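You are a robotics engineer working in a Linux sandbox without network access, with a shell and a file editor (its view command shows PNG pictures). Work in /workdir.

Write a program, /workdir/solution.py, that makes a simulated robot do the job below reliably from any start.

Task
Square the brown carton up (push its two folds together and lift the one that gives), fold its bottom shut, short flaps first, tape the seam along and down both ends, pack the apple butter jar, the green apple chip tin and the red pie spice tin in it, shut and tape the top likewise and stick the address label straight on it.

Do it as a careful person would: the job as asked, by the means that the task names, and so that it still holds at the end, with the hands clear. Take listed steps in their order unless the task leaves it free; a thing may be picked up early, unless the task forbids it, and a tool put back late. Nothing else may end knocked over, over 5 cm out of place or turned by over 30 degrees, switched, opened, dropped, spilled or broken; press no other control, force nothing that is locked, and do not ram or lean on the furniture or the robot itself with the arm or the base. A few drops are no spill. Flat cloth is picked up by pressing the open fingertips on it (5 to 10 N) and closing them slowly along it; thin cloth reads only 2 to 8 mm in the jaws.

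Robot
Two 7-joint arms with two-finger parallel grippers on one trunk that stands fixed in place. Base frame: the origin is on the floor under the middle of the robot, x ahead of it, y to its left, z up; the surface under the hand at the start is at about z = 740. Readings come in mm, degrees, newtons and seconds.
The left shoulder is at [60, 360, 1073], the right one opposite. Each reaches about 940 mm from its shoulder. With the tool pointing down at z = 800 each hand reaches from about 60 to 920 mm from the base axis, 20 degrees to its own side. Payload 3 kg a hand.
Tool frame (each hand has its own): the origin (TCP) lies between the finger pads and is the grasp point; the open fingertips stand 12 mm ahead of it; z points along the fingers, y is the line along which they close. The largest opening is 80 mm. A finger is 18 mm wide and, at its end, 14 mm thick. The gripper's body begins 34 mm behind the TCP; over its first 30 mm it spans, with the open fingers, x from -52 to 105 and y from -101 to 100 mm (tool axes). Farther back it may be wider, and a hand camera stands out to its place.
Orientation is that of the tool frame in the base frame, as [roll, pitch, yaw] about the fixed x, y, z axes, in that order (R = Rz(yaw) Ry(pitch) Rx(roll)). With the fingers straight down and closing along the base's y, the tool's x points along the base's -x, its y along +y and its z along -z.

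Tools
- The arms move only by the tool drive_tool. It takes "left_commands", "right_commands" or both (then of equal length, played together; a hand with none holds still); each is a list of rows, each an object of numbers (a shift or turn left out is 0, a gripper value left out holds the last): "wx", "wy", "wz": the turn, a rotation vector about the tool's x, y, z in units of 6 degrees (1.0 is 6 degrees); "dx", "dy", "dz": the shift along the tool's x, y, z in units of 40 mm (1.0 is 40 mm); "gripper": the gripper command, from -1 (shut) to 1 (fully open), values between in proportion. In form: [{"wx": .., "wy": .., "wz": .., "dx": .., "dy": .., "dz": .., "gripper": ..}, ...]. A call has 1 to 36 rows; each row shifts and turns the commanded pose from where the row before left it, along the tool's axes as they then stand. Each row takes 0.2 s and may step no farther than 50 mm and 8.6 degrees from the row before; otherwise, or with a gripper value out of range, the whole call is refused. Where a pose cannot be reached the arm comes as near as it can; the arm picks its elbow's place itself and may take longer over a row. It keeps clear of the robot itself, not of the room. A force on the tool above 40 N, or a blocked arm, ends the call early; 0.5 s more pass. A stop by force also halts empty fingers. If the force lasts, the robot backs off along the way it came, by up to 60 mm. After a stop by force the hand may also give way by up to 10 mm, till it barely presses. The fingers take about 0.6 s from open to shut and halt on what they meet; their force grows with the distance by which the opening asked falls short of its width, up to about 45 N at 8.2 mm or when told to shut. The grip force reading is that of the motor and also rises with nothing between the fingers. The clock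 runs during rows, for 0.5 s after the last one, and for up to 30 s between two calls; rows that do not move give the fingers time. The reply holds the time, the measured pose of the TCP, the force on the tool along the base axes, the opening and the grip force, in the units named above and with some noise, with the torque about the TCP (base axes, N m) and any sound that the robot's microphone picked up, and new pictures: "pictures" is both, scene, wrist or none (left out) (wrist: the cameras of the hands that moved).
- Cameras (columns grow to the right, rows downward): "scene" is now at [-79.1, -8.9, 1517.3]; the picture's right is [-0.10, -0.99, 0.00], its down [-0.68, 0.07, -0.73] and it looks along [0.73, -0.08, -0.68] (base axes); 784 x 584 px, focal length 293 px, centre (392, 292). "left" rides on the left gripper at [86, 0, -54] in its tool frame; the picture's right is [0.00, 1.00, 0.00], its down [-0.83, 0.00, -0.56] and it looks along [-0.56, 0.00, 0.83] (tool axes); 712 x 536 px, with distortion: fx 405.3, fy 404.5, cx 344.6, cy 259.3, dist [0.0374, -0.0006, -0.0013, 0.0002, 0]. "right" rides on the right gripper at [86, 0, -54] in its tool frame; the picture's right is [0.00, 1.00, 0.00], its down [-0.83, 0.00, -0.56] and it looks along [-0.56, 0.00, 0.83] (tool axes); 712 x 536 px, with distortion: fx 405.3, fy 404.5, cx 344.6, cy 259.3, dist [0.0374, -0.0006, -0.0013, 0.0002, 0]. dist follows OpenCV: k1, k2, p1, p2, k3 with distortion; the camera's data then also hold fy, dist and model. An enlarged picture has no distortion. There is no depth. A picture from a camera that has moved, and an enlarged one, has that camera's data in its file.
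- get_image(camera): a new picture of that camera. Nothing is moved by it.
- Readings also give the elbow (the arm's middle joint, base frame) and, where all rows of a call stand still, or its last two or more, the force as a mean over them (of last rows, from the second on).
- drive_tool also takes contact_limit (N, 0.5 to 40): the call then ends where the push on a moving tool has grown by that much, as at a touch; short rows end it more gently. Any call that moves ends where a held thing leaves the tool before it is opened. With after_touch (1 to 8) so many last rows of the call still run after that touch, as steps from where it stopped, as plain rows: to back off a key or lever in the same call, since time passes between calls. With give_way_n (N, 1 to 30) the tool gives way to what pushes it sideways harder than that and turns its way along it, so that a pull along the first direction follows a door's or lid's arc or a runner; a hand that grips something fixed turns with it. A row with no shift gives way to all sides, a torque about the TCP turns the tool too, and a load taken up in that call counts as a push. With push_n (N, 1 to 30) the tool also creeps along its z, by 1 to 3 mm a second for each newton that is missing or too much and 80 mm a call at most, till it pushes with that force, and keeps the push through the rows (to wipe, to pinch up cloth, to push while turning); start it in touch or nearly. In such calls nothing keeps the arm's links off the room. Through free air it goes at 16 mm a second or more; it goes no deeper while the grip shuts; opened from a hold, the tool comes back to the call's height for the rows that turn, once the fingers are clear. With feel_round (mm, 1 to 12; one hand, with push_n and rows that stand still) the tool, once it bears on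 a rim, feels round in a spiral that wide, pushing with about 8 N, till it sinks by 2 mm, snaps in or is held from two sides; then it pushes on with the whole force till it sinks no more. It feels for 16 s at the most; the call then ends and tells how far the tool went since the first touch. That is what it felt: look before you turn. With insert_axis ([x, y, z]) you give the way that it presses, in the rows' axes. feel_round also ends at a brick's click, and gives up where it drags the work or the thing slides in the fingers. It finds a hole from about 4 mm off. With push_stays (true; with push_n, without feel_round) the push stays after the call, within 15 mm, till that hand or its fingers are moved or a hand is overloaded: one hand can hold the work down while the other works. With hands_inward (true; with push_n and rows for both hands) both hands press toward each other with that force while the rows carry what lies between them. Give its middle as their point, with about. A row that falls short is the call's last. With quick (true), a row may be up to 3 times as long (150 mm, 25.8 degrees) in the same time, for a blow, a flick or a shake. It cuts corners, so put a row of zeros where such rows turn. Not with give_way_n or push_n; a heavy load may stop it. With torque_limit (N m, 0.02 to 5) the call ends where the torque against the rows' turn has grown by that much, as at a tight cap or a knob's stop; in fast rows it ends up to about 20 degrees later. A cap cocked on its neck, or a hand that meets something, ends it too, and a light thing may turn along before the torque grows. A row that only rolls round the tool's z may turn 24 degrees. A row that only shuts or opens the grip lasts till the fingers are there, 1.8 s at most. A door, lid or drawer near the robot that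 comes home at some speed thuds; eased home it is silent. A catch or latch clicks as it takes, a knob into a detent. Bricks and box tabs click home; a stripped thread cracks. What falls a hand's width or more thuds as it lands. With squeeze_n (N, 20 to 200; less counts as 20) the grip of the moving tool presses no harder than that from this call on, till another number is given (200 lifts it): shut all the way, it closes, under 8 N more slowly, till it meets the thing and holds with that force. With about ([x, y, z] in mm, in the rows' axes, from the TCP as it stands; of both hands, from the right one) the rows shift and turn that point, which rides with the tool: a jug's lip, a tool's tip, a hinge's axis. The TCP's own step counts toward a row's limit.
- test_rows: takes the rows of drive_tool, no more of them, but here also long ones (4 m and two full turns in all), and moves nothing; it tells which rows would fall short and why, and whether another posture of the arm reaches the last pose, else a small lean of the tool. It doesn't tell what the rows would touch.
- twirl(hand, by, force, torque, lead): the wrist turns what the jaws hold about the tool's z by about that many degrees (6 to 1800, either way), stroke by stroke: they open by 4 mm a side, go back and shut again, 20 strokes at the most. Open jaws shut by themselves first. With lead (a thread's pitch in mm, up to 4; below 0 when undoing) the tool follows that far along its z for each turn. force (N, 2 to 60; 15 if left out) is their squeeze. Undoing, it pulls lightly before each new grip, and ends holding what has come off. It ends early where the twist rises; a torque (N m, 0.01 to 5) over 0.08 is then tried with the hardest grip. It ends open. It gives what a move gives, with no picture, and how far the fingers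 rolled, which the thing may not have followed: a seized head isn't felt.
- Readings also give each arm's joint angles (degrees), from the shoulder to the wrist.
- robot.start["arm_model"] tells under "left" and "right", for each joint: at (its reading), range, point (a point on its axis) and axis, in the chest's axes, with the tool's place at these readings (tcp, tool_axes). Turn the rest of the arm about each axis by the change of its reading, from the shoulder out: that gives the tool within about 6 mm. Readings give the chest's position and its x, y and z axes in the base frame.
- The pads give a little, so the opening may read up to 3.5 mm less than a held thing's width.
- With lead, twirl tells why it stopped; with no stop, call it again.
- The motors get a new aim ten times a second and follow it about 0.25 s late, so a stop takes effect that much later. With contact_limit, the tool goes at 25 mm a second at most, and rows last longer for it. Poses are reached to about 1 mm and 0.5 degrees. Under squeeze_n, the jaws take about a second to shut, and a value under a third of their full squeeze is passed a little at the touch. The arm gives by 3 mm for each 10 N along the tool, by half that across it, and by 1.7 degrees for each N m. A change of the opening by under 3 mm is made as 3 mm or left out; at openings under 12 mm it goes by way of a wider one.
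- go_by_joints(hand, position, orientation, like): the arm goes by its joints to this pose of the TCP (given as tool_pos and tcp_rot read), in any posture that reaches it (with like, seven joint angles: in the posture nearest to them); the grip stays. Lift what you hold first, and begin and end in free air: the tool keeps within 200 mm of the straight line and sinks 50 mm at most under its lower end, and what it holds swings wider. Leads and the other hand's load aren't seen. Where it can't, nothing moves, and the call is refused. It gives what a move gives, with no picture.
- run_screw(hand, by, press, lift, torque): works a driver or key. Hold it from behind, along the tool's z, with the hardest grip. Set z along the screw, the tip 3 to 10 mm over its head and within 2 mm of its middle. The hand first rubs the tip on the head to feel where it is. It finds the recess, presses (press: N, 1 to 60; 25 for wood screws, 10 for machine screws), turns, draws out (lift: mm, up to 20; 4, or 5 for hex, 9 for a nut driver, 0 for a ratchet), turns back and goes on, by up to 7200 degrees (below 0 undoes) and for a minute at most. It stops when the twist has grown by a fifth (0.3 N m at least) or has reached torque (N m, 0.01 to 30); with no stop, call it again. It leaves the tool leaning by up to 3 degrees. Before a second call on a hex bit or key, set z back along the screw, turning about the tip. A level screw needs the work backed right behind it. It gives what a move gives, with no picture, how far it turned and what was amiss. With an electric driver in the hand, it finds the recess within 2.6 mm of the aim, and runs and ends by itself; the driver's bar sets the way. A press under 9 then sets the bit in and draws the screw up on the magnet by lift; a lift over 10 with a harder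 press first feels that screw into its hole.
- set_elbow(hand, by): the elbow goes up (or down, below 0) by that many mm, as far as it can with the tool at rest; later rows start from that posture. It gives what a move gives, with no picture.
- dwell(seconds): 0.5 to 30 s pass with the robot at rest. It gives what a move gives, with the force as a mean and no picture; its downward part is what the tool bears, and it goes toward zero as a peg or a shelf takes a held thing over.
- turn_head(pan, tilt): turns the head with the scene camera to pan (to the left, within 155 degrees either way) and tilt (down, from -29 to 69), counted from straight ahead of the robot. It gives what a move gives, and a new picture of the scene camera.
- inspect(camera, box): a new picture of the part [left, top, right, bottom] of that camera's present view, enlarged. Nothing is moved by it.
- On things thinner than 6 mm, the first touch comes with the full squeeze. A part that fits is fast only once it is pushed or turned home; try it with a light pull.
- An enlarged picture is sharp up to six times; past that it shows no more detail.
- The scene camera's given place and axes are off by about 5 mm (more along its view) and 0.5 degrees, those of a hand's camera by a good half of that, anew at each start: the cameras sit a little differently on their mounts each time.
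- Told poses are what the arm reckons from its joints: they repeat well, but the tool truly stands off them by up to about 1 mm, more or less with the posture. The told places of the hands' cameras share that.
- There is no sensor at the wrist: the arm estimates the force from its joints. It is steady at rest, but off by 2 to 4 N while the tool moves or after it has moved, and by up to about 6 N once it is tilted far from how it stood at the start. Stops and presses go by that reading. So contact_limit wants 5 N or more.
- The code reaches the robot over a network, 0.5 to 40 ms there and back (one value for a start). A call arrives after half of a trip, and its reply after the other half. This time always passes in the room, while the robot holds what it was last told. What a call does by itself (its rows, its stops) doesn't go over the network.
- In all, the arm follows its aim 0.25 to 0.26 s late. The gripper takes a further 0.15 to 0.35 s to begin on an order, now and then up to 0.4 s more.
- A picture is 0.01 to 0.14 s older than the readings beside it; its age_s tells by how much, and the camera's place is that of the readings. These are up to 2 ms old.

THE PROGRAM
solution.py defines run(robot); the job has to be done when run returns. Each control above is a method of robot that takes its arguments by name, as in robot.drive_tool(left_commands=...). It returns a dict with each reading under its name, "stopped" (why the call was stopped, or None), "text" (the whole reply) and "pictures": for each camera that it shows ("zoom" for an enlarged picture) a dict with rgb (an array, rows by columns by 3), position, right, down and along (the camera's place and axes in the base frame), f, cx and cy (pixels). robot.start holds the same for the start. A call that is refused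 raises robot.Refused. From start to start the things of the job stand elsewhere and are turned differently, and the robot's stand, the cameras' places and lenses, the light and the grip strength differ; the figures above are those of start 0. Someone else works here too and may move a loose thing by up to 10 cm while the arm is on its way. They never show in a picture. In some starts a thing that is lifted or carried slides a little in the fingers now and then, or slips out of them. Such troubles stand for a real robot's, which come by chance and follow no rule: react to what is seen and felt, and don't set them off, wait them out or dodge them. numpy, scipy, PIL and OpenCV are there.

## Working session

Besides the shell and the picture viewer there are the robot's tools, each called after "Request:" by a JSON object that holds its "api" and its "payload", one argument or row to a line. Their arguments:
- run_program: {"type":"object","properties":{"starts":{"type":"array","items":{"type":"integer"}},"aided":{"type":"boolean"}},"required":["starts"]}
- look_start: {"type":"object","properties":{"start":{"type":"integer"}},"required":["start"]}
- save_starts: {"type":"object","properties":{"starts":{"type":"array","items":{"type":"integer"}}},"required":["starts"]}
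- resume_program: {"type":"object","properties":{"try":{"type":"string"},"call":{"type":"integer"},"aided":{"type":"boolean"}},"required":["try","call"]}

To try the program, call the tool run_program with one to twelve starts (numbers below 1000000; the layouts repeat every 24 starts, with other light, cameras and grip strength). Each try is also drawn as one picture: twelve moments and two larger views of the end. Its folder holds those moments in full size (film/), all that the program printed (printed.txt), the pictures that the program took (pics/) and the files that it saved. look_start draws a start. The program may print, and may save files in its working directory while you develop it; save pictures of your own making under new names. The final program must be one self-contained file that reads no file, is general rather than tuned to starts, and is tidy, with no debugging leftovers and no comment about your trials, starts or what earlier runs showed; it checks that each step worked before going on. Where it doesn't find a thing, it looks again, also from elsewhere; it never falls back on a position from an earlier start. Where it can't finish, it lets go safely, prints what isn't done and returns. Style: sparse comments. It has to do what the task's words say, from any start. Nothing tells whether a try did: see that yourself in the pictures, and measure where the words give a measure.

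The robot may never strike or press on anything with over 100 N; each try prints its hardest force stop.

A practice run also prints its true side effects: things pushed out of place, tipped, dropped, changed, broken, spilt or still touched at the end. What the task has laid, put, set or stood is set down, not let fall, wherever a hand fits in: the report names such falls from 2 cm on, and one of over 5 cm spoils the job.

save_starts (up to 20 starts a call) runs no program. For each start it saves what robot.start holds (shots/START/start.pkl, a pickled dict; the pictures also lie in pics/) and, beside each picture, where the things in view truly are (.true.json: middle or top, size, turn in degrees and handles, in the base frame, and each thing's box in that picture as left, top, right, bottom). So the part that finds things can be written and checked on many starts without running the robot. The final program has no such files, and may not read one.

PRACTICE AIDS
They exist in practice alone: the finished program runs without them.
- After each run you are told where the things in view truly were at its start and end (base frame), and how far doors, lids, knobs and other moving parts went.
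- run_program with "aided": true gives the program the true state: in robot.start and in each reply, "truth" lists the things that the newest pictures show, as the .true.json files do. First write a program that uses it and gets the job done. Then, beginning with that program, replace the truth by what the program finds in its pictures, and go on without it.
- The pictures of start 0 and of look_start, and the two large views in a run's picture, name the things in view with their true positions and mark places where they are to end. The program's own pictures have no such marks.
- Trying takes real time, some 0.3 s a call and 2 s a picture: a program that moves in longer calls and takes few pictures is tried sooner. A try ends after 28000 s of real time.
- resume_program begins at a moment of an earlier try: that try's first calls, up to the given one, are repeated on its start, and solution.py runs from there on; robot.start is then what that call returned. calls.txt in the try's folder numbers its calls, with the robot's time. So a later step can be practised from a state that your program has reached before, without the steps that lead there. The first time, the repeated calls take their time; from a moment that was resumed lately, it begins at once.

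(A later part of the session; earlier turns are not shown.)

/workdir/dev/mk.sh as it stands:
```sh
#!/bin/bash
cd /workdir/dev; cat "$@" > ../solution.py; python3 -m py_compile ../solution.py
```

View /workdir/v/a.png

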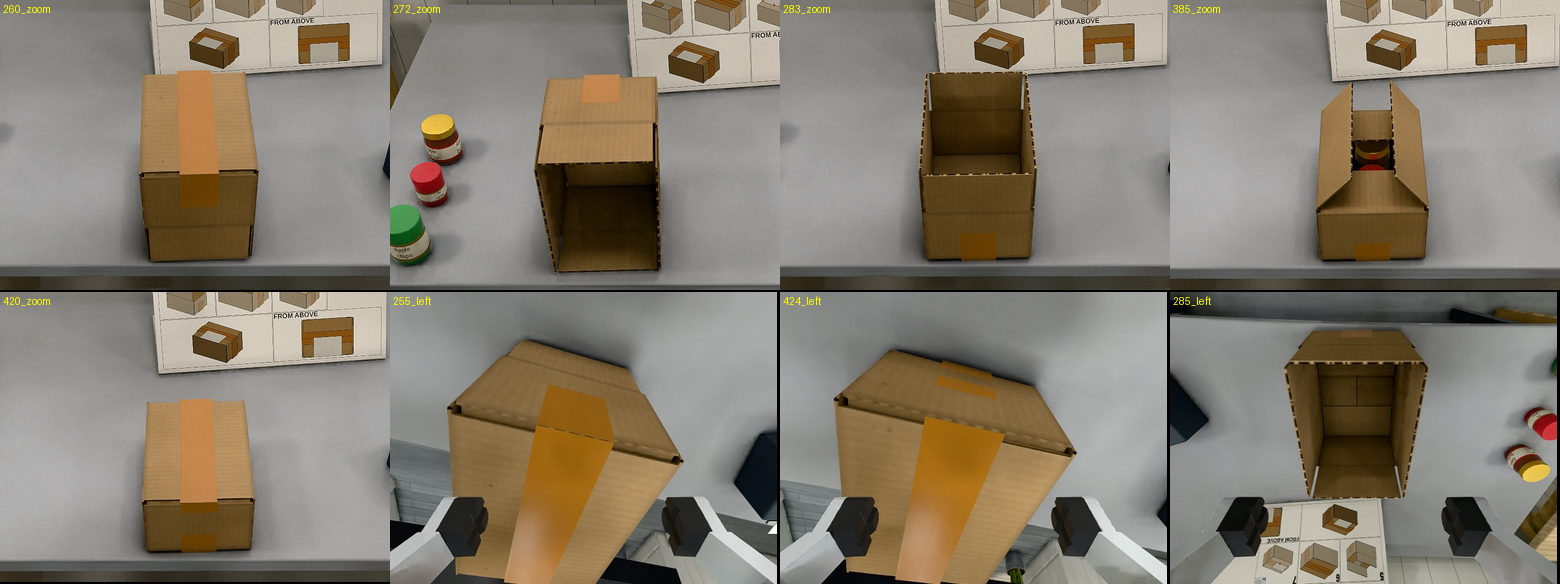

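```bash
cd /workdir; ls; wc -l src/*; cat mk.sh go.sh x.sh lg.sh
```

```text
__pycache__
aik.py
dev
go.sh
kin.py
lg.sh
lib.py
mk.sh
mont.py
pics
runs
shots
solution.py
src
start0
t1.py
t10.py
t2.py
t3.py
t4.py
t5.py
t6.py
t7.py
t8.py
t9.py
tools.py
v
x.sh
  117 src/a_math.py
   84 src/b_things.py
  281 src/c_eyes.py
  172 src/d_arms.py
   78 src/e_sight.py
  185 src/f_job.py
  161 src/g_square.py
  101 src/h_close.py
  164 src/i_tape.py
  125 src/j_pack.py
   61 src/k_label.py
 1529 total
#!/bin/sh
# mk.sh [extra dev files] : builds solution.py from src/ (plus dev files)
cd /workdir; cat src/[a-y]_*.py > solution.py
if [ $# -eq 0 ]; then cat src/z_run.py >> solution.py; else for f in "$@"; do cat $f >> solution.py; done; fi
python3 -m py_compile solution.py
#!/bin/sh
# go.sh [last stage|-] [state json] : dev build
cd /workdir
{ if [ -n "$2" ]; then echo "STATE = _json.loads('''$(cat $2)''')"; else echo "STATE = None"; fi
  echo "BASE = STATE['call'] if STATE else 0"
  echo "def run(robot): run_stages(robot, STAGES, STATE, '$1')"; } > dev/_tail.py
./mk.sh dev/log.py dev/stages.py dev/_tail.py
[ -n "$2" ] && grep -o '"call": [0-9]*' $2; true
#!/bin/sh
# x.sh dev/file.py state.json
cd /workdir; echo "STATE = _json.loads('''$(cat $2)''')" > dev/_tail.py; ./mk.sh dev/log.py dev/_tail.py $1
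#!/bin/sh
# lg.sh RUN FROM TO [width] : compact log between two patterns
sed -n "/$2/,/$3/p" /workdir/runs/$1*/log.txt | grep -v "^  File\|^    [a-z~^]\|>home:\|>swing:" | sed 's/drive [a-z_]*:[0-9]*>//; s/_logged_box:[0-9]*>//; s/ g[0-9]* / /g' | cut -c1-${4:-210}
```

```bash
cd /workdir; cat src/a_math.py src/b_things.py src/c_eyes.py src/d_arms.py
```

```text
"""Squares up a flat carton, tapes its bottom, packs it, tapes its top and labels it.

Lengths are in mm, angles in degrees, forces in N, all in the robot's base frame.
"""
import math
from collections import namedtuple

import cv2
import numpy as np
from scipy.spatial.transform import Rotation

X, Y, Z = np.eye(3)
HANDS = ('left', 'right')
TABLE = 740.0


class Trouble(Exception):
    """A step that did not work."""


# ---------------------------------------------------------------- geometry

def V(*values):
    return np.array(values, float)


def sin(degrees):
    return math.sin(math.radians(degrees))


def cos(degrees):
    return math.cos(math.radians(degrees))


def wrap(degrees, period=360):
    return (degrees + period / 2) % period - period / 2


def unit(v):
    return v / np.linalg.norm(v, axis=-1, keepdims=True)


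def heading(azimuth):
    return V(cos(azimuth), sin(azimuth), 0)


def azimuth_of(v):
    return math.degrees(math.atan2(v[1], v[0]))


def level(p, z=TABLE):
    return V(p[0], p[1], z)


def apart(p, q):
    return math.hypot(p[0] - q[0], p[1] - q[1])


def rot(axis, degrees):
    return Rotation.from_rotvec(unit(axis) * math.radians(degrees)).as_matrix()


def pose(p=(0, 0, 0), R=np.eye(3)):
    T = np.eye(4)
    T[:3, :3], T[:3, 3] = R, p
    return T


def inverse(T):
    return pose(-T[:3, :3].T @ T[:3, 3], T[:3, :3].T)


def carry(T, points):
    return np.asarray(points, float) @ T[:3, :3].T + T[:3, 3]


def shifted(T, d):
    return pose(T[:3, 3] + d, T[:3, :3])


def turned(T, point, axis, degrees):
    R = rot(axis, degrees)
    return pose(point + R @ (T[:3, 3] - point), R @ T[:3, :3])


def aim(z, x):
    """Tool axes with the fingers along z and the camera's side as near to x as can be."""
    z = unit(z)
    x = unit(x - (x @ z) * z)
    return np.column_stack([x, np.cross(z, x), z])


def down(azimuth):
    return aim(-Z, heading(azimuth))


def gap(A, B):
    turn = Rotation.from_matrix(A[:3, :3].T @ B[:3, :3]).magnitude()
    return np.linalg.norm(A[:3, 3] - B[:3, 3]), math.degrees(turn)


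def between(A, B, t):
    w = Rotation.from_matrix(A[:3, :3].T @ B[:3, :3]).as_rotvec()
    return pose(A[:3, 3] + t * (B[:3, 3] - A[:3, 3]), A[:3, :3] @ Rotation.from_rotvec(w * t).as_matrix())


def standing(place, z=TABLE):
    """The frame of a thing at place = (x, y, azimuth)."""
    return pose(level(place, z), rot(Z, place[2]))


def block(xs, ys, zs):
    return np.array([(x, y, z) for x in xs for y in ys for z in zs], float)


def drum(centre, radius, zs):
    return np.array([level(centre, z) + radius * heading(a) for z in zs for a in range(0, 360, 12)])


# ---------------------------------------------------------------- the things

HALF_LENGTH, HALF_WIDTH, CARD = 101.7, 71.7, 3.4
LONG_HINGE, SHORT_HINGE, FLAP = 51.0, 47.3, 70.3
OPEN, SHUT = (0, 0, 0, 0), (90, 90, 90, 90)
LABEL_Z = TABLE + 75

# along: its place on the carton's length; tilt: how the hand leans to keep off the short flaps
Good = namedtuple('Good', 'name colour radius height lid_radius lid_height along tilt')
GOODS = (Good('apple butter jar', 'gold', 26, 66, 24.5, 13, 64, -19),
         Good('green apple chip tin', 'green', 27, 70, 27, 24, -55, 35),
         Good('red pie spice tin', 'red', 22, 55, 22, 22, 5, 3))


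def carton(corner=90, plus=OPEN, minus=OPEN):
    """Walls and flaps as slabs about the carton's middle: x along the long walls, z through the tube.

    corner is the angle between the walls. plus and minus give how far the flaps at either end of z
    are folded in, for the walls at +x, +y, -x and -y.
    """
    slant = 70 * heading(corner)
    corners = [100 * X - slant, 100 * X + slant, -100 * X + slant, -100 * X - slant]
    slabs = []
    for i in range(4):
        a, b = corners[i], corners[(i + 1) % 4]
        along, half = unit(b - a), np.linalg.norm(b - a) / 2
        out = np.cross(along, Z)
        middle = (a + b) / 2 + out * CARD / 2
        hinge = LONG_HINGE if i % 2 else SHORT_HINGE
        skin = (-CARD / 2, CARD / 2)
        slabs.append(middle + block((-half, half), skin, (-hinge, hinge)) @ np.array([along, out, Z]))
        for up, folded in ((Z, plus[i]), (-Z, minus[i])):
            axes = np.array([along, cos(folded) * out + sin(folded) * up, cos(folded) * up - sin(folded) * out])
            slabs.append(middle + hinge * up + block((3 - half, half - 3), skin, (0, FLAP)) @ axes)
    return slabs


def placed(T, solids):
    return [carry(T, solid) for solid in solids]


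def lying_carton(place, corner):
    """On a long wall; place gives the tube's middle and the way from the left fold to the right one."""
    return placed(standing(place, TABLE + CARD + 70 * sin(corner)) @ pose(R=rot(X, 90)), carton(corner))


def flat_carton(place):
    return lying_carton(place, 2)


def standing_carton(place, flaps, corner, bottom_up):
    """Bottom up, it stands on its open top flaps; else on its shut bottom."""
    z = TABLE + LONG_HINGE + (FLAP if bottom_up else CARD / 2)
    return placed(standing(place, z), carton(corner, flaps, OPEN if bottom_up else SHUT))


def carton_on_end(place):
    """Standing on a short wall, its shut bottom ahead."""
    return placed(standing(place, TABLE + HALF_LENGTH + CARD / 2) @ pose(R=rot(Y, 90)), carton(90, SHUT))


def lid(good, place):
    return [drum(place, good.lid_radius, (TABLE + good.height - good.lid_height, TABLE + good.height - 0.5))]


def gun_frame(place):
    """x runs from the handle to the roller, y to the side of the roll."""
    return standing(place, TABLE + 29)


def gun_red_parts(place):
    handle = np.vstack([block((-150.5, -18.5), (-24.6, -12.2), (-14, 10)), block((-146.5, -22.5), (-28.6, -8.2), (-14, 10)),
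                        block((-146.5, -22.5), (-24.6, -12.2), (-18, 14))])
    return placed(gun_frame(place), [handle, drum((37.1, 9), 37.6, (24,))])


def label_sheet(place):
    return placed(standing(place, LABEL_Z), [block((-57, 57), (-38, 38), (0,))])


def feeder_outline(label):
    return carry(standing(label), block((-34, 86), (-59, 59), (0,)))


# ---------------------------------------------------------------- pictures

class Lens:
    """What is learnt about a camera: the table's colour in it and the error of its told place."""

    def __init__(self, mm, degrees):
        self.grey = V(150, 150, 150)
        self.error = np.zeros(6)
        self.doubt = V(mm, mm, mm, degrees, degrees, degrees)


class View:
    def __init__(self, picture, lens):
        self.lens, self.f, self.centre = lens, picture['f'], V(picture['cx'], picture['cy'])
        rgb = np.ascontiguousarray(picture['rgb'], np.uint8)
        if picture.get('dist') is not None:
            def matrix(fy):
                return np.array([[self.f, 0, picture['cx']], [0, fy, picture['cy']], [0, 0, 1]], float)
            rgb = cv2.undistort(rgb, matrix(picture['fy']), V(*picture['dist']), None, matrix(self.f))
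        self.rgb = cv2.GaussianBlur(rgb.astype(np.float32), (0, 0), 0.7)
        self.size = V(rgb.shape[1], rgb.shape[0])
        axes = np.column_stack([picture['right'], picture['down'], picture['along']])
        self.told = pose(picture['position'], Rotation.from_matrix(axes).as_matrix())

    def frame(self):
        error = self.lens.error
        return self.told @ pose(error[:3], Rotation.from_rotvec(error[3:], degrees=True).as_matrix())

    def project(self, points):
        p = carry(inverse(self.frame()), points)
        return self.centre + self.f * p[..., :2] / np.maximum(p[..., 2:], 1)

    def shows(self, uv, border=0):
        return ((uv >= border) & (uv <= self.size - 1 - border)).all(-1)

    def pixels_per_mm(self, point):
        return self.f / np.linalg.norm(point - self.told[:3, 3])

    def tone(self, colour):
        """How much each pixel is of that colour, from 0 to 1."""
        r, g, b = np.moveaxis(self.rgb / self.lens.grey.astype(np.float32), -1, 0)
        total = r + g + b + 0.4

        def ramp(value, low, high):
            return np.clip((value - low) / (high - low), 0, 1)

        warm = (r - b) / total
        if colour == 'card':
            return ramp(warm, 0.04, 0.15) * ramp((g - b) / total, 0.01, 0.05)
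        if colour == 'tape':
            return ramp(warm, 0.25, 0.33) * ramp(g / (r + 0.01), 0.4, 0.5) * ramp(g / (r + 0.01), 0.78, 0.72)
        if colour == 'gold':
            return ramp((np.minimum(r, g) - b) / total, 0.13, 0.21) * ramp(g / (r + 0.01), 0.66, 0.74)
        if colour == 'green':
            return ramp((g - np.maximum(r, b)) / total, 0.03, 0.15)
        if colour == 'red':
            return ramp((r - 1.6 * np.maximum(g, b)) / total, 0.03, 0.2)
        if colour == 'white':
            return ramp(np.minimum(r, np.minimum(g, b)), 0.3, 1.8)
        if colour == 'paper':
            return ramp(warm, 0.02, 0.04) * ramp(warm, 0.13, 0.11) * ramp(g, 0.85, 1.0)
        if colour == 'dim':
            return ramp(g, 0.8, 0.72) * ramp(warm, 0.13, 0.1)
        if colour == 'dark':
            return ramp(g, 0.6, 0.5) * ramp(warm, 0.015, -0.015)
        return ramp(abs(warm), 0.06, 0.04) * ramp(g, 0.72, 0.8)

    def learn_grey(self, points):
        """Takes the commonest colour at these points for the table's."""
        uv = self.project(points)
        colours = sample(self.rgb, uv[self.shows(uv, 4)][None])[0] + 1
        casts = colours / colours.sum(1, keepdims=True)
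        plain = np.linalg.norm(casts - 1 / 3, axis=1) < 0.07
        near = np.linalg.norm(casts - np.median(casts[plain], axis=0), axis=1) < 0.015
        self.lens.grey = np.median(colours[near], axis=0)


def sample(image, uv):
    uv = uv.astype(np.float32)
    return cv2.remap(image, uv[..., 0], uv[..., 1], cv2.INTER_LINEAR, borderValue=0)


class Plan:
    """A level grid of points, for seeing a picture from straight above."""

    def __init__(self, xs, ys, z, cell=2):
        self.xs, self.ys, self.cell = np.arange(*xs, cell), np.arange(*ys, cell), cell
        self.points = block(self.xs, self.ys, (z,)).reshape(len(self.xs), len(self.ys), 3)

    def tone(self, view, colour):
        return sample(view.tone(colour), view.project(self.points))

    def blobs(self, mask, least, opening=6, closing=0):
        """The points of each patch of at least that area, largest first."""
        mask = mask.astype(np.uint8)
        for operation, mm in ((cv2.MORPH_CLOSE, closing), (cv2.MORPH_OPEN, opening)):
            mask = cv2.morphologyEx(mask, operation, np.ones((int(mm / self.cell) | 1,) * 2, np.uint8))
        _, labels, stats, _ = cv2.connectedComponentsWithStats(mask, connectivity=4)
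        areas = stats[1:, cv2.CC_STAT_AREA] * self.cell ** 2
        return [self.points[labels == i + 1][:, :2] for i in np.argsort(-areas) if areas[i] >= least]


def rectangle(points):
    """Middle, azimuth of the long side, length and width of the least rectangle round the points."""
    middle, (a, b), azimuth = cv2.minAreaRect(points.astype(np.float32))
    return V(*middle), azimuth + (90 if b > a else 0), max(a, b), min(a, b)


def silhouette(view, solids):
    cover = np.zeros(view.rgb.shape[:2], np.uint8)
    for solid in solids:
        hull = cv2.convexHull(np.clip(view.project(solid), -2e3, 4e3).astype(np.float32))
        cv2.fillConvexPoly(cover, np.round(hull * 16).astype(np.int32), 1, shift=4)
    return cover


class Outline:
    """Points on the outline of convex solids, each matched to the picture's nearest falling edge."""

    def __init__(self, view, tone, solids, reach):
        self.view, corners = view, np.vstack(solids)
        self.scale = view.pixels_per_mm(corners.mean(0))
        uv = view.project(corners)
        spacing = max(3, np.ptp(uv, axis=0).sum() / 150)
        rows, first = [], 0
        for solid in solids:
            hull = first + cv2.convexHull(uv[first:first + len(solid)].astype(np.float32), returnPoints=False)[:, 0]
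            for i, j in zip(hull, np.roll(hull, -1)):
                n = min(200, int(np.linalg.norm(uv[j] - uv[i]) / spacing + 0.7))
                rows += [(i, j, (k + 0.5) / n) for k in range(n)]
            first += len(solid)
        rows = np.array(rows).reshape(-1, 3)
        self.i, self.j, self.t = rows[:, 0].astype(int), rows[:, 1].astype(int), rows[:, 2:]
        self.normal = unit(uv[self.j] - uv[self.i])[:, ::-1] * V(1, -1)
        here = self.points(corners)
        beyond = here[:, None] + V(2, 2 + 4 * self.scale)[:, None] * self.normal[:, None]
        keep = view.shows(here, 8) & ~sample(silhouette(view, solids), beyond).any(1)
        self.count = max(keep.sum(), 1)
        offsets = np.arange(-reach * self.scale - 2, reach * self.scale + 2.1, 0.5)
        profile = sample(tone, here[:, None] + offsets[:, None] * self.normal[:, None])
        fall, offsets = np.maximum(profile[:, :-6] - profile[:, 6:], 0), offsets[3:-3]
        peak = (fall * (1 - 0.4 * abs(offsets) / offsets[-1])).argmax(1)
        strength = fall[np.arange(len(fall)), peak]
        weight = np.maximum(fall - strength[:, None] / 2, 0) * (abs(offsets - offsets[peak, None]) < 3.1) + 1e-9
        self.edge = here + ((weight @ offsets) / weight.sum(1))[:, None] * self.normal
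        self.keep = keep & (strength > 0.25 * np.ptp(np.percentile(profile, (5, 95))) + 0.04) & view.shows(self.edge, 6)

    def points(self, corners):
        return self.view.project(corners[self.i] * (1 - self.t) + corners[self.j] * self.t)

    def misfit(self, corners):
        return ((self.points(corners) - self.edge) * self.normal).sum(1)[self.keep] / self.scale


def fit(shape, start, views, colour, reaches=(14, 6, 3, 2), lenses=(), doubt=30):
    """Fits the parameters of shape, and the errors of the given lenses, to its outline in the views.

    Returns the parameters and the share of the outline that matches, in the worst view.
    """
    n, tones = len(start), [view.tone(colour) for view in views]
    prior = np.concatenate([start, np.zeros(6 * len(lenses))])
    doubts = np.concatenate([np.broadcast_to(doubt, n)] + [lens.doubt for lens in lenses])
    p = np.concatenate([start] + [lens.error for lens in lenses])

    def corners(q):
        for k, lens in enumerate(lenses):
            lens.error = q[n + 6 * k:n + 6 * k + 6]
        return np.vstack(shape(q[:n]))

    def misfit(q):
        points = corners(q)
        return np.concatenate([outline.misfit(points) for outline in outlines])

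    for reach in reaches:
        outlines = [Outline(view, tone, shape(p[:n]), reach) for view, tone in zip(views, tones)]
        r = misfit(p)
        J = np.column_stack([(misfit(p + 0.05 * axis) - r) / 0.05 for axis in np.eye(len(p))])
        step = np.zeros(len(p))
        for width in np.geomspace(reach, reach / 4, 5):
            weighted = J.T * (0.4 / (1 + ((r + J @ step) / width) ** 2))
            step = np.linalg.solve(weighted @ J + np.diag(doubts ** -2.0), -weighted @ r - (p - prior) / doubts ** 2)
        p = p + step
        points = corners(p)
    return p[:n], min((abs(o.misfit(points)) < 1.2 + 0.7 / o.scale).sum() / o.count for o in outlines)


def best_fit(shape, starts, view, colour, least, **options):
    fits = [fit(shape, start, [view], colour, **options) for start in starts]
    place, share = max(fits, key=lambda f: f[1], default=(None, 0))
    return place if share >= least else None


def share_of(view, colour, points):
    return float(sample(view.tone(colour), view.project(points)[None]).mean())


# ---------------------------------------------------------------- finding things

Table = namedtuple('Table', 'front left leaflet')


def find_table(view):
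    view.learn_grey(Plan((560, 800), (-560, 480), TABLE, 8).points.reshape(-1, 3))
    plan = Plan((200, 1150), (-700, 900), TABLE, 4)
    bare, dim = plan.tone(view, 'table') > 0.5, plan.tone(view, 'dim') > 0.5
    ahead = abs(plan.ys) < 300
    under = (dim[:, ahead].sum(1) > 4 * bare[:, ahead].sum(1)) & (dim[:, ahead].mean(1) > 0.35) & (plan.xs < 640)
    front = plan.xs[under].max(initial=plan.xs[0]) + 8
    strip = bare[(plan.xs > front + 10) & (plan.xs < front + 100)].mean(0) > 0.3
    off = np.convolve(strip, np.ones(20), 'full')[19:] == 0
    left = plan.ys[np.argmax(off & (plan.ys > 350))] - 4
    behind = (plan.points[..., 0] > front + 250) & (plan.points[..., 0] < front + 620) & (abs(plan.points[..., 1]) < 450)
    sheets = plan.blobs((plan.tone(view, 'paper') > 0.5) & behind, 8000, 20, 12)
    leaflet = cv2.convexHull(sheets[0].astype(np.float32))[:, 0] if sheets else None
    return Table(front, left, leaflet)


def table_plan(table, z):
    return Plan((table.front - 70, table.front + 600), (table.left - 1320, table.left + 10), z)


def find_flat_carton(view, table):
    """The slots between the upper layer's flaps lie nearer to the left fold, which tells the ends apart."""
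    def slots(place):
        across = [*range(-110, -60, 3), *range(60, 110, 3)]
        points = carry(standing(place, TABLE + 12), block(range(-44, -15), across, (0,))).reshape(29, -1, 3)
        shades = sample(view.rgb[..., 0], view.project(points)).mean(1)
        return 1 - shades.min() / (np.median(shades) + 1)

    plan = table_plan(table, TABLE + 9)
    card = (plan.tone(view, 'card') > 0.5) & (plan.points[..., 0] > table.front - 15)
    for blob in plan.blobs(card, 45000, 30, 10)[:2]:
        middle, azimuth, _, _ = rectangle(blob)
        starts = [V(*middle, wrap(azimuth + turn)) for turn in (0, 90, 180, 270)]
        fits = [fit(flat_carton, start, [view], 'card', (25, 14, 6, 3, 2)) for start in starts]
        place, share = max(fits, key=lambda f: min(f[1], 0.5) + slots(f[0]))
        if share > 0.4 and slots(place) > 0.15:
            return place
    return None


def find_good(view, table, good, others=()):
    plan = table_plan(table, TABLE + good.height - 8)
    starts = [blob.mean(0) for blob in plan.blobs(plan.tone(view, good.colour) > 0.5, 900, 14)]
    starts = [p for p in starts if all(apart(p, q) > reach for q, reach in others)]
    return best_fit(lambda p: lid(good, p), starts[:5], view, good.colour, 0.6)


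def find_gun(view, table):
    plan = table_plan(table, TABLE + 50)
    blobs = plan.blobs(plan.tone(view, 'red') > 0.5, 1500, 8)[:6]
    starts = []
    for hub in blobs:
        for handle in blobs:
            way = hub.mean(0) - handle.mean(0)
            if 100 < np.linalg.norm(way) < 165 and rectangle(handle)[2] > 100:
                azimuth = azimuth_of(way) + wrap(rectangle(handle)[1] - azimuth_of(way), 180)
                starts.append(V(*(hub.mean(0) - (rot(Z, azimuth) @ V(37, 9, 0))[:2]), azimuth))
    return best_fit(gun_red_parts, starts, view, 'red', 0.6)


def find_label(view, table):
    """The label's middle and the azimuth from its free end to the end that lies on the feeder."""
    plan = table_plan(table, LABEL_Z)
    dark, white = plan.tone(view, 'dark') > 0.5, plan.tone(view, 'white')
    for feeder in plan.blobs(dark & (plan.points[..., 0] > table.front + 5), 3000, 8, 6)[:4]:
        hull = cv2.convexHull(feeder.astype(np.float32))
        if cv2.contourArea(hull) > 35000:
            continue
        near = np.linalg.norm(plan.points[..., :2] - hull[:, 0].mean(0), axis=-1) < 130
        for sheet in plan.blobs(near & (white > 0.85 * np.percentile(white[near], 95)), 4000, 10, 14)[:1]:
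            middle, azimuth, _, _ = rectangle(sheet)
            place = best_fit(label_sheet, [V(*middle, azimuth)], view, 'white', 0.6, reaches=(5, 3, 2))
            if place is not None:
                ends = [share_of(view, 'dark', carry(standing(place, LABEL_Z), block((x,), range(-45, 46, 5), (0,))))
                        + share_of(view, 'dark', carry(standing(place, LABEL_Z), block((x * 0.8,), (-48, 48), (0,))))
                        for x in (-66, 66)]
                return V(*place[:2], wrap(place[2] + (0 if ends[1] > ends[0] else 180)))
    return None


# ---------------------------------------------------------------- the arms

SHOULDER = {'left': V(60, 360, 1073), 'right': V(60, -360, 1073)}
LOWEST = V(-164, -99, -164, 6, -164, -33, -209)
HIGHEST = V(164, 99, 164, 174, 164, 179, 119)
HOME = {'left': pose((450, 450, 1050), down(180)), 'right': pose((450, -450, 1050), down(180))}
HOME_JOINTS = {'left': V(13, -25, 0, 147, 0, 58, 13), 'right': V(-13, -25, 0, 147, 0, 58, -13)}
GIVE = 0.45  # mm that the arm yields for each newton
TIP = 12  # from the TCP to the fingertips


def postures(hand, T):
    """The elbow-up joint angles that reach T, and how far each set stays from its limits."""
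    def dot(a, b):
        return (a * b).sum(-1, keepdims=True)

    def angle(a, b, axis):
        return np.arctan2(dot(np.cross(a, b), axis), dot(a, b))

    q7 = np.radians(np.arange(LOWEST[6], HIGHEST[6], 3))[:, None]
    x, y, z = T[:3, :3].T
    offset = np.sin(q7) * y - np.cos(q7) * x
    wrist = T[:3, 3] - 210.4 * z - 88 * offset
    back = SHOULDER[hand] - wrist
    span, upper, fore = np.sqrt(dot(back, back)), math.hypot(316, 82.5), math.hypot(384, 82.5)
    found = []
    with np.errstate(invalid='ignore'):
        q4 = (2 * math.pi - math.atan2(316, 82.5) - math.atan2(384, 82.5)
              - np.arccos((upper ** 2 + fore ** 2 - span ** 2) / (2 * upper * fore)))
        off_line = np.arccos((fore ** 2 + span ** 2 - upper ** 2) / (2 * fore * span)) + math.atan2(82.5, 384)
        spread = np.arccos(-np.cos(off_line) * span / np.hypot(dot(back, z), dot(back, offset)))
        for side in (1, -1):
            q6 = (np.arctan2(dot(back, offset), dot(back, z)) + side * spread + math.pi / 2) % math.tau - math.pi / 2
            forearm = np.cos(q6) * z + np.sin(q6) * offset
            inward = unit(back - dot(back, forearm) * forearm)
            upper_arm, elbow_axis = np.cos(q4) * forearm - np.sin(q4) * inward, np.cross(forearm, inward)
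            lean = np.where(upper_arm[:, :1] < 0, -1, 1)
            q1 = np.arctan2(lean * upper_arm[:, 1:2], lean * upper_arm[:, :1])
            q3 = angle(np.hstack([-np.sin(q1), np.cos(q1), 0 * q1]), elbow_axis, upper_arm)
            q5 = angle(elbow_axis, np.cross(offset, z), forearm)
            found.append(np.degrees(np.hstack([q1, lean * np.arccos(upper_arm[:, 2:]), q3, q4, q5, q6, q7])))
    q = np.vstack(found)
    q = q[np.isfinite(q).all(1)]
    q = q[(abs(q[:, 1]) < 92) & (abs(q[:, 2]) < 110)]
    return q, np.minimum(np.minimum(q - LOWEST, HIGHEST - q).min(1), q[:, 3] - 30)


def leeway(hand, *poses):
    """Degrees to the nearest joint limit at the worst of the poses, in postures like the usual one."""
    def best(q, margin):
        return margin[(abs(q[:, 2]) < 45) & (abs(q[:, 4]) < 100)].max(initial=-1)
    return min(best(*postures(hand, T)) for T in poses)


class Arms:
    def __init__(self, robot):
        self.robot, self.last = robot, robot.start
        self.aimed = {hand: self.pose(hand) for hand in HANDS}

    def pose(self, hand):
        turn = Rotation.from_euler('xyz', self.last[hand + '_tcp_rot'], degrees=True)
        return pose(self.last[hand + '_tool_pos'], turn.as_matrix())

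    def force(self, hand):
        return V(*self.last[hand + '_force'])

    def opening(self, hand):
        return self.last[hand + '_opening']

    def joints(self, hand):
        return V(*self.last[hand + '_joint angles'])

    def call(self, name, **arguments):
        self.last = getattr(self.robot, name)(**arguments)
        return self.last

    def sync(self, *hands):
        for hand in hands or HANDS:
            self.aimed[hand] = self.pose(hand)

    def rows(self, ways, step, turn):
        """Rows of equal number that take each hand through its poses."""
        rows, now = {hand: [] for hand in ways}, dict(self.aimed)
        for leg in range(max(map(len, ways.values()))):
            goal = {hand: way[leg] if leg < len(way) else now[hand] for hand, way in ways.items()}
            gaps = [gap(now[hand], goal[hand]) for hand in ways]
            n = max(1, math.ceil(max(max(mm / step, degrees / turn) for mm, degrees in gaps) - 1e-6))
            for hand in ways:
                path = [between(now[hand], goal[hand], k / n) for k in range(n + 1)]
                for A, B in zip(path, path[1:]):
                    D = inverse(A) @ B
                    values = [*D[:3, 3] / 40, *Rotation.from_matrix(D[:3, :3]).as_rotvec(degrees=True) / 6]
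                    rows[hand].append(dict(zip(('dx', 'dy', 'dz', 'wx', 'wy', 'wz'), map(float, values))))
            now.update(goal)
        return rows, now

    def move(self, left=None, right=None, step=40, turn=8, jaws=None, wait=0, **options):
        """Takes one or both hands through poses, at most step mm and turn degrees in a row.

        Returns whether a contact_limit ended the move; any other stop is trouble.
        """
        jaws = jaws or {}
        ways = {hand: [] for hand in jaws}
        for hand, way in zip(HANDS, (left, right)):
            if way is not None:
                ways[hand] = [way] if isinstance(way, np.ndarray) else list(way)
        rows, goal = self.rows(ways, step, turn)
        for hand in ways:
            rows[hand] += [{'dx': 0.0} for _ in range(max(wait, 0 if rows[hand] else 1))]
            if hand in jaws:
                rows[hand][0]['gripper'] = float(np.clip(jaws[hand] / 40 - 1, -1, 1))
        for first in range(0, len(rows[hand]), 36):
            reply = self.call('drive_tool', **{h + '_commands': rows[h][first:first + 36] for h in ways}, **options)
            short = 'out of reach' in reply['text']
            if reply['stopped'] or short:
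                self.sync(*ways)
                if short or 'contact_limit' not in options:
                    raise Trouble(reply['stopped'] or 'a pose was out of reach')
                return True
        for hand in ways:
            along = goal[hand][:3, 2]
            crept = (self.pose(hand) - goal[hand])[:3, 3] @ along + GIVE * options.get('push_n', 0)
            self.aimed[hand] = shifted(goal[hand], crept * along) if 'push_n' in options else goal[hand]
        return False

    def go(self, hand, way, jaws=None, **options):
        return self.move(**{hand: way}, jaws=None if jaws is None else {hand: jaws}, **options)

    def grip(self, hand, opening, wait=2):
        self.move(jaws={hand: opening}, wait=wait)
        return self.opening(hand)

    def swing(self, hand, T, like):
        """Goes through free air to T, into the posture nearest to those joint angles."""
        orientation = Rotation.from_matrix(T[:3, :3]).as_euler('xyz', degrees=True)
        reply = self.call('go_by_joints', hand=hand, position=T[:3, 3].tolist(), orientation=orientation.tolist(),
                          like=[float(q) for q in like])
        self.sync(hand)
        if reply['stopped']:
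            raise Trouble(reply['stopped'])

    def home(self, *hands):
        """Rises clear of the work and goes to the side, where the head camera sees past the arm."""
        hands = [hand for hand in hands or HANDS if max(gap(self.pose(hand), HOME[hand])) > 4]
        ways = {}
        for hand in hands:
            T = self.aimed[hand]
            if apart(T[:3, 3], HOME[hand][:3, 3]) > 20 and T[2, 3] < 1010:
                ways[hand] = [pose(level(T[:3, 3], 1020), T[:3, :3])]
        plain = [hand for hand in hands if abs(self.joints(hand)[4]) < 75]
        for hand in plain:
            ways[hand] = ways.get(hand, []) + [HOME[hand]]
        if ways:
            self.move(**ways, wait=1)
        for hand in hands:
            if hand not in plain or abs(self.joints(hand) - HOME_JOINTS[hand]).max() > 30:
                self.swing(hand, HOME[hand], HOME_JOINTS[hand])
            self.sync(hand)

    def let_go(self):
        """Sets down whatever a hand holds, opens both and takes them clear."""
        self.sync()
        for hand in HANDS:
            T = self.aimed[hand]
            if self.last[hand + '_grasp_force'] > 12 and self.opening(hand) > 1.2:
                self.go(hand, pose(level(T[:3, 3], TABLE + 35), T[:3, :3]), step=5, contact_limit=6)
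                self.grip(hand, self.opening(hand) + 20)
            if apart(T[:3, 3], HOME[hand][:3, 3]) > 20:
                self.go(hand, shifted(self.aimed[hand], 30 * Z), step=10)
        self.home()
```

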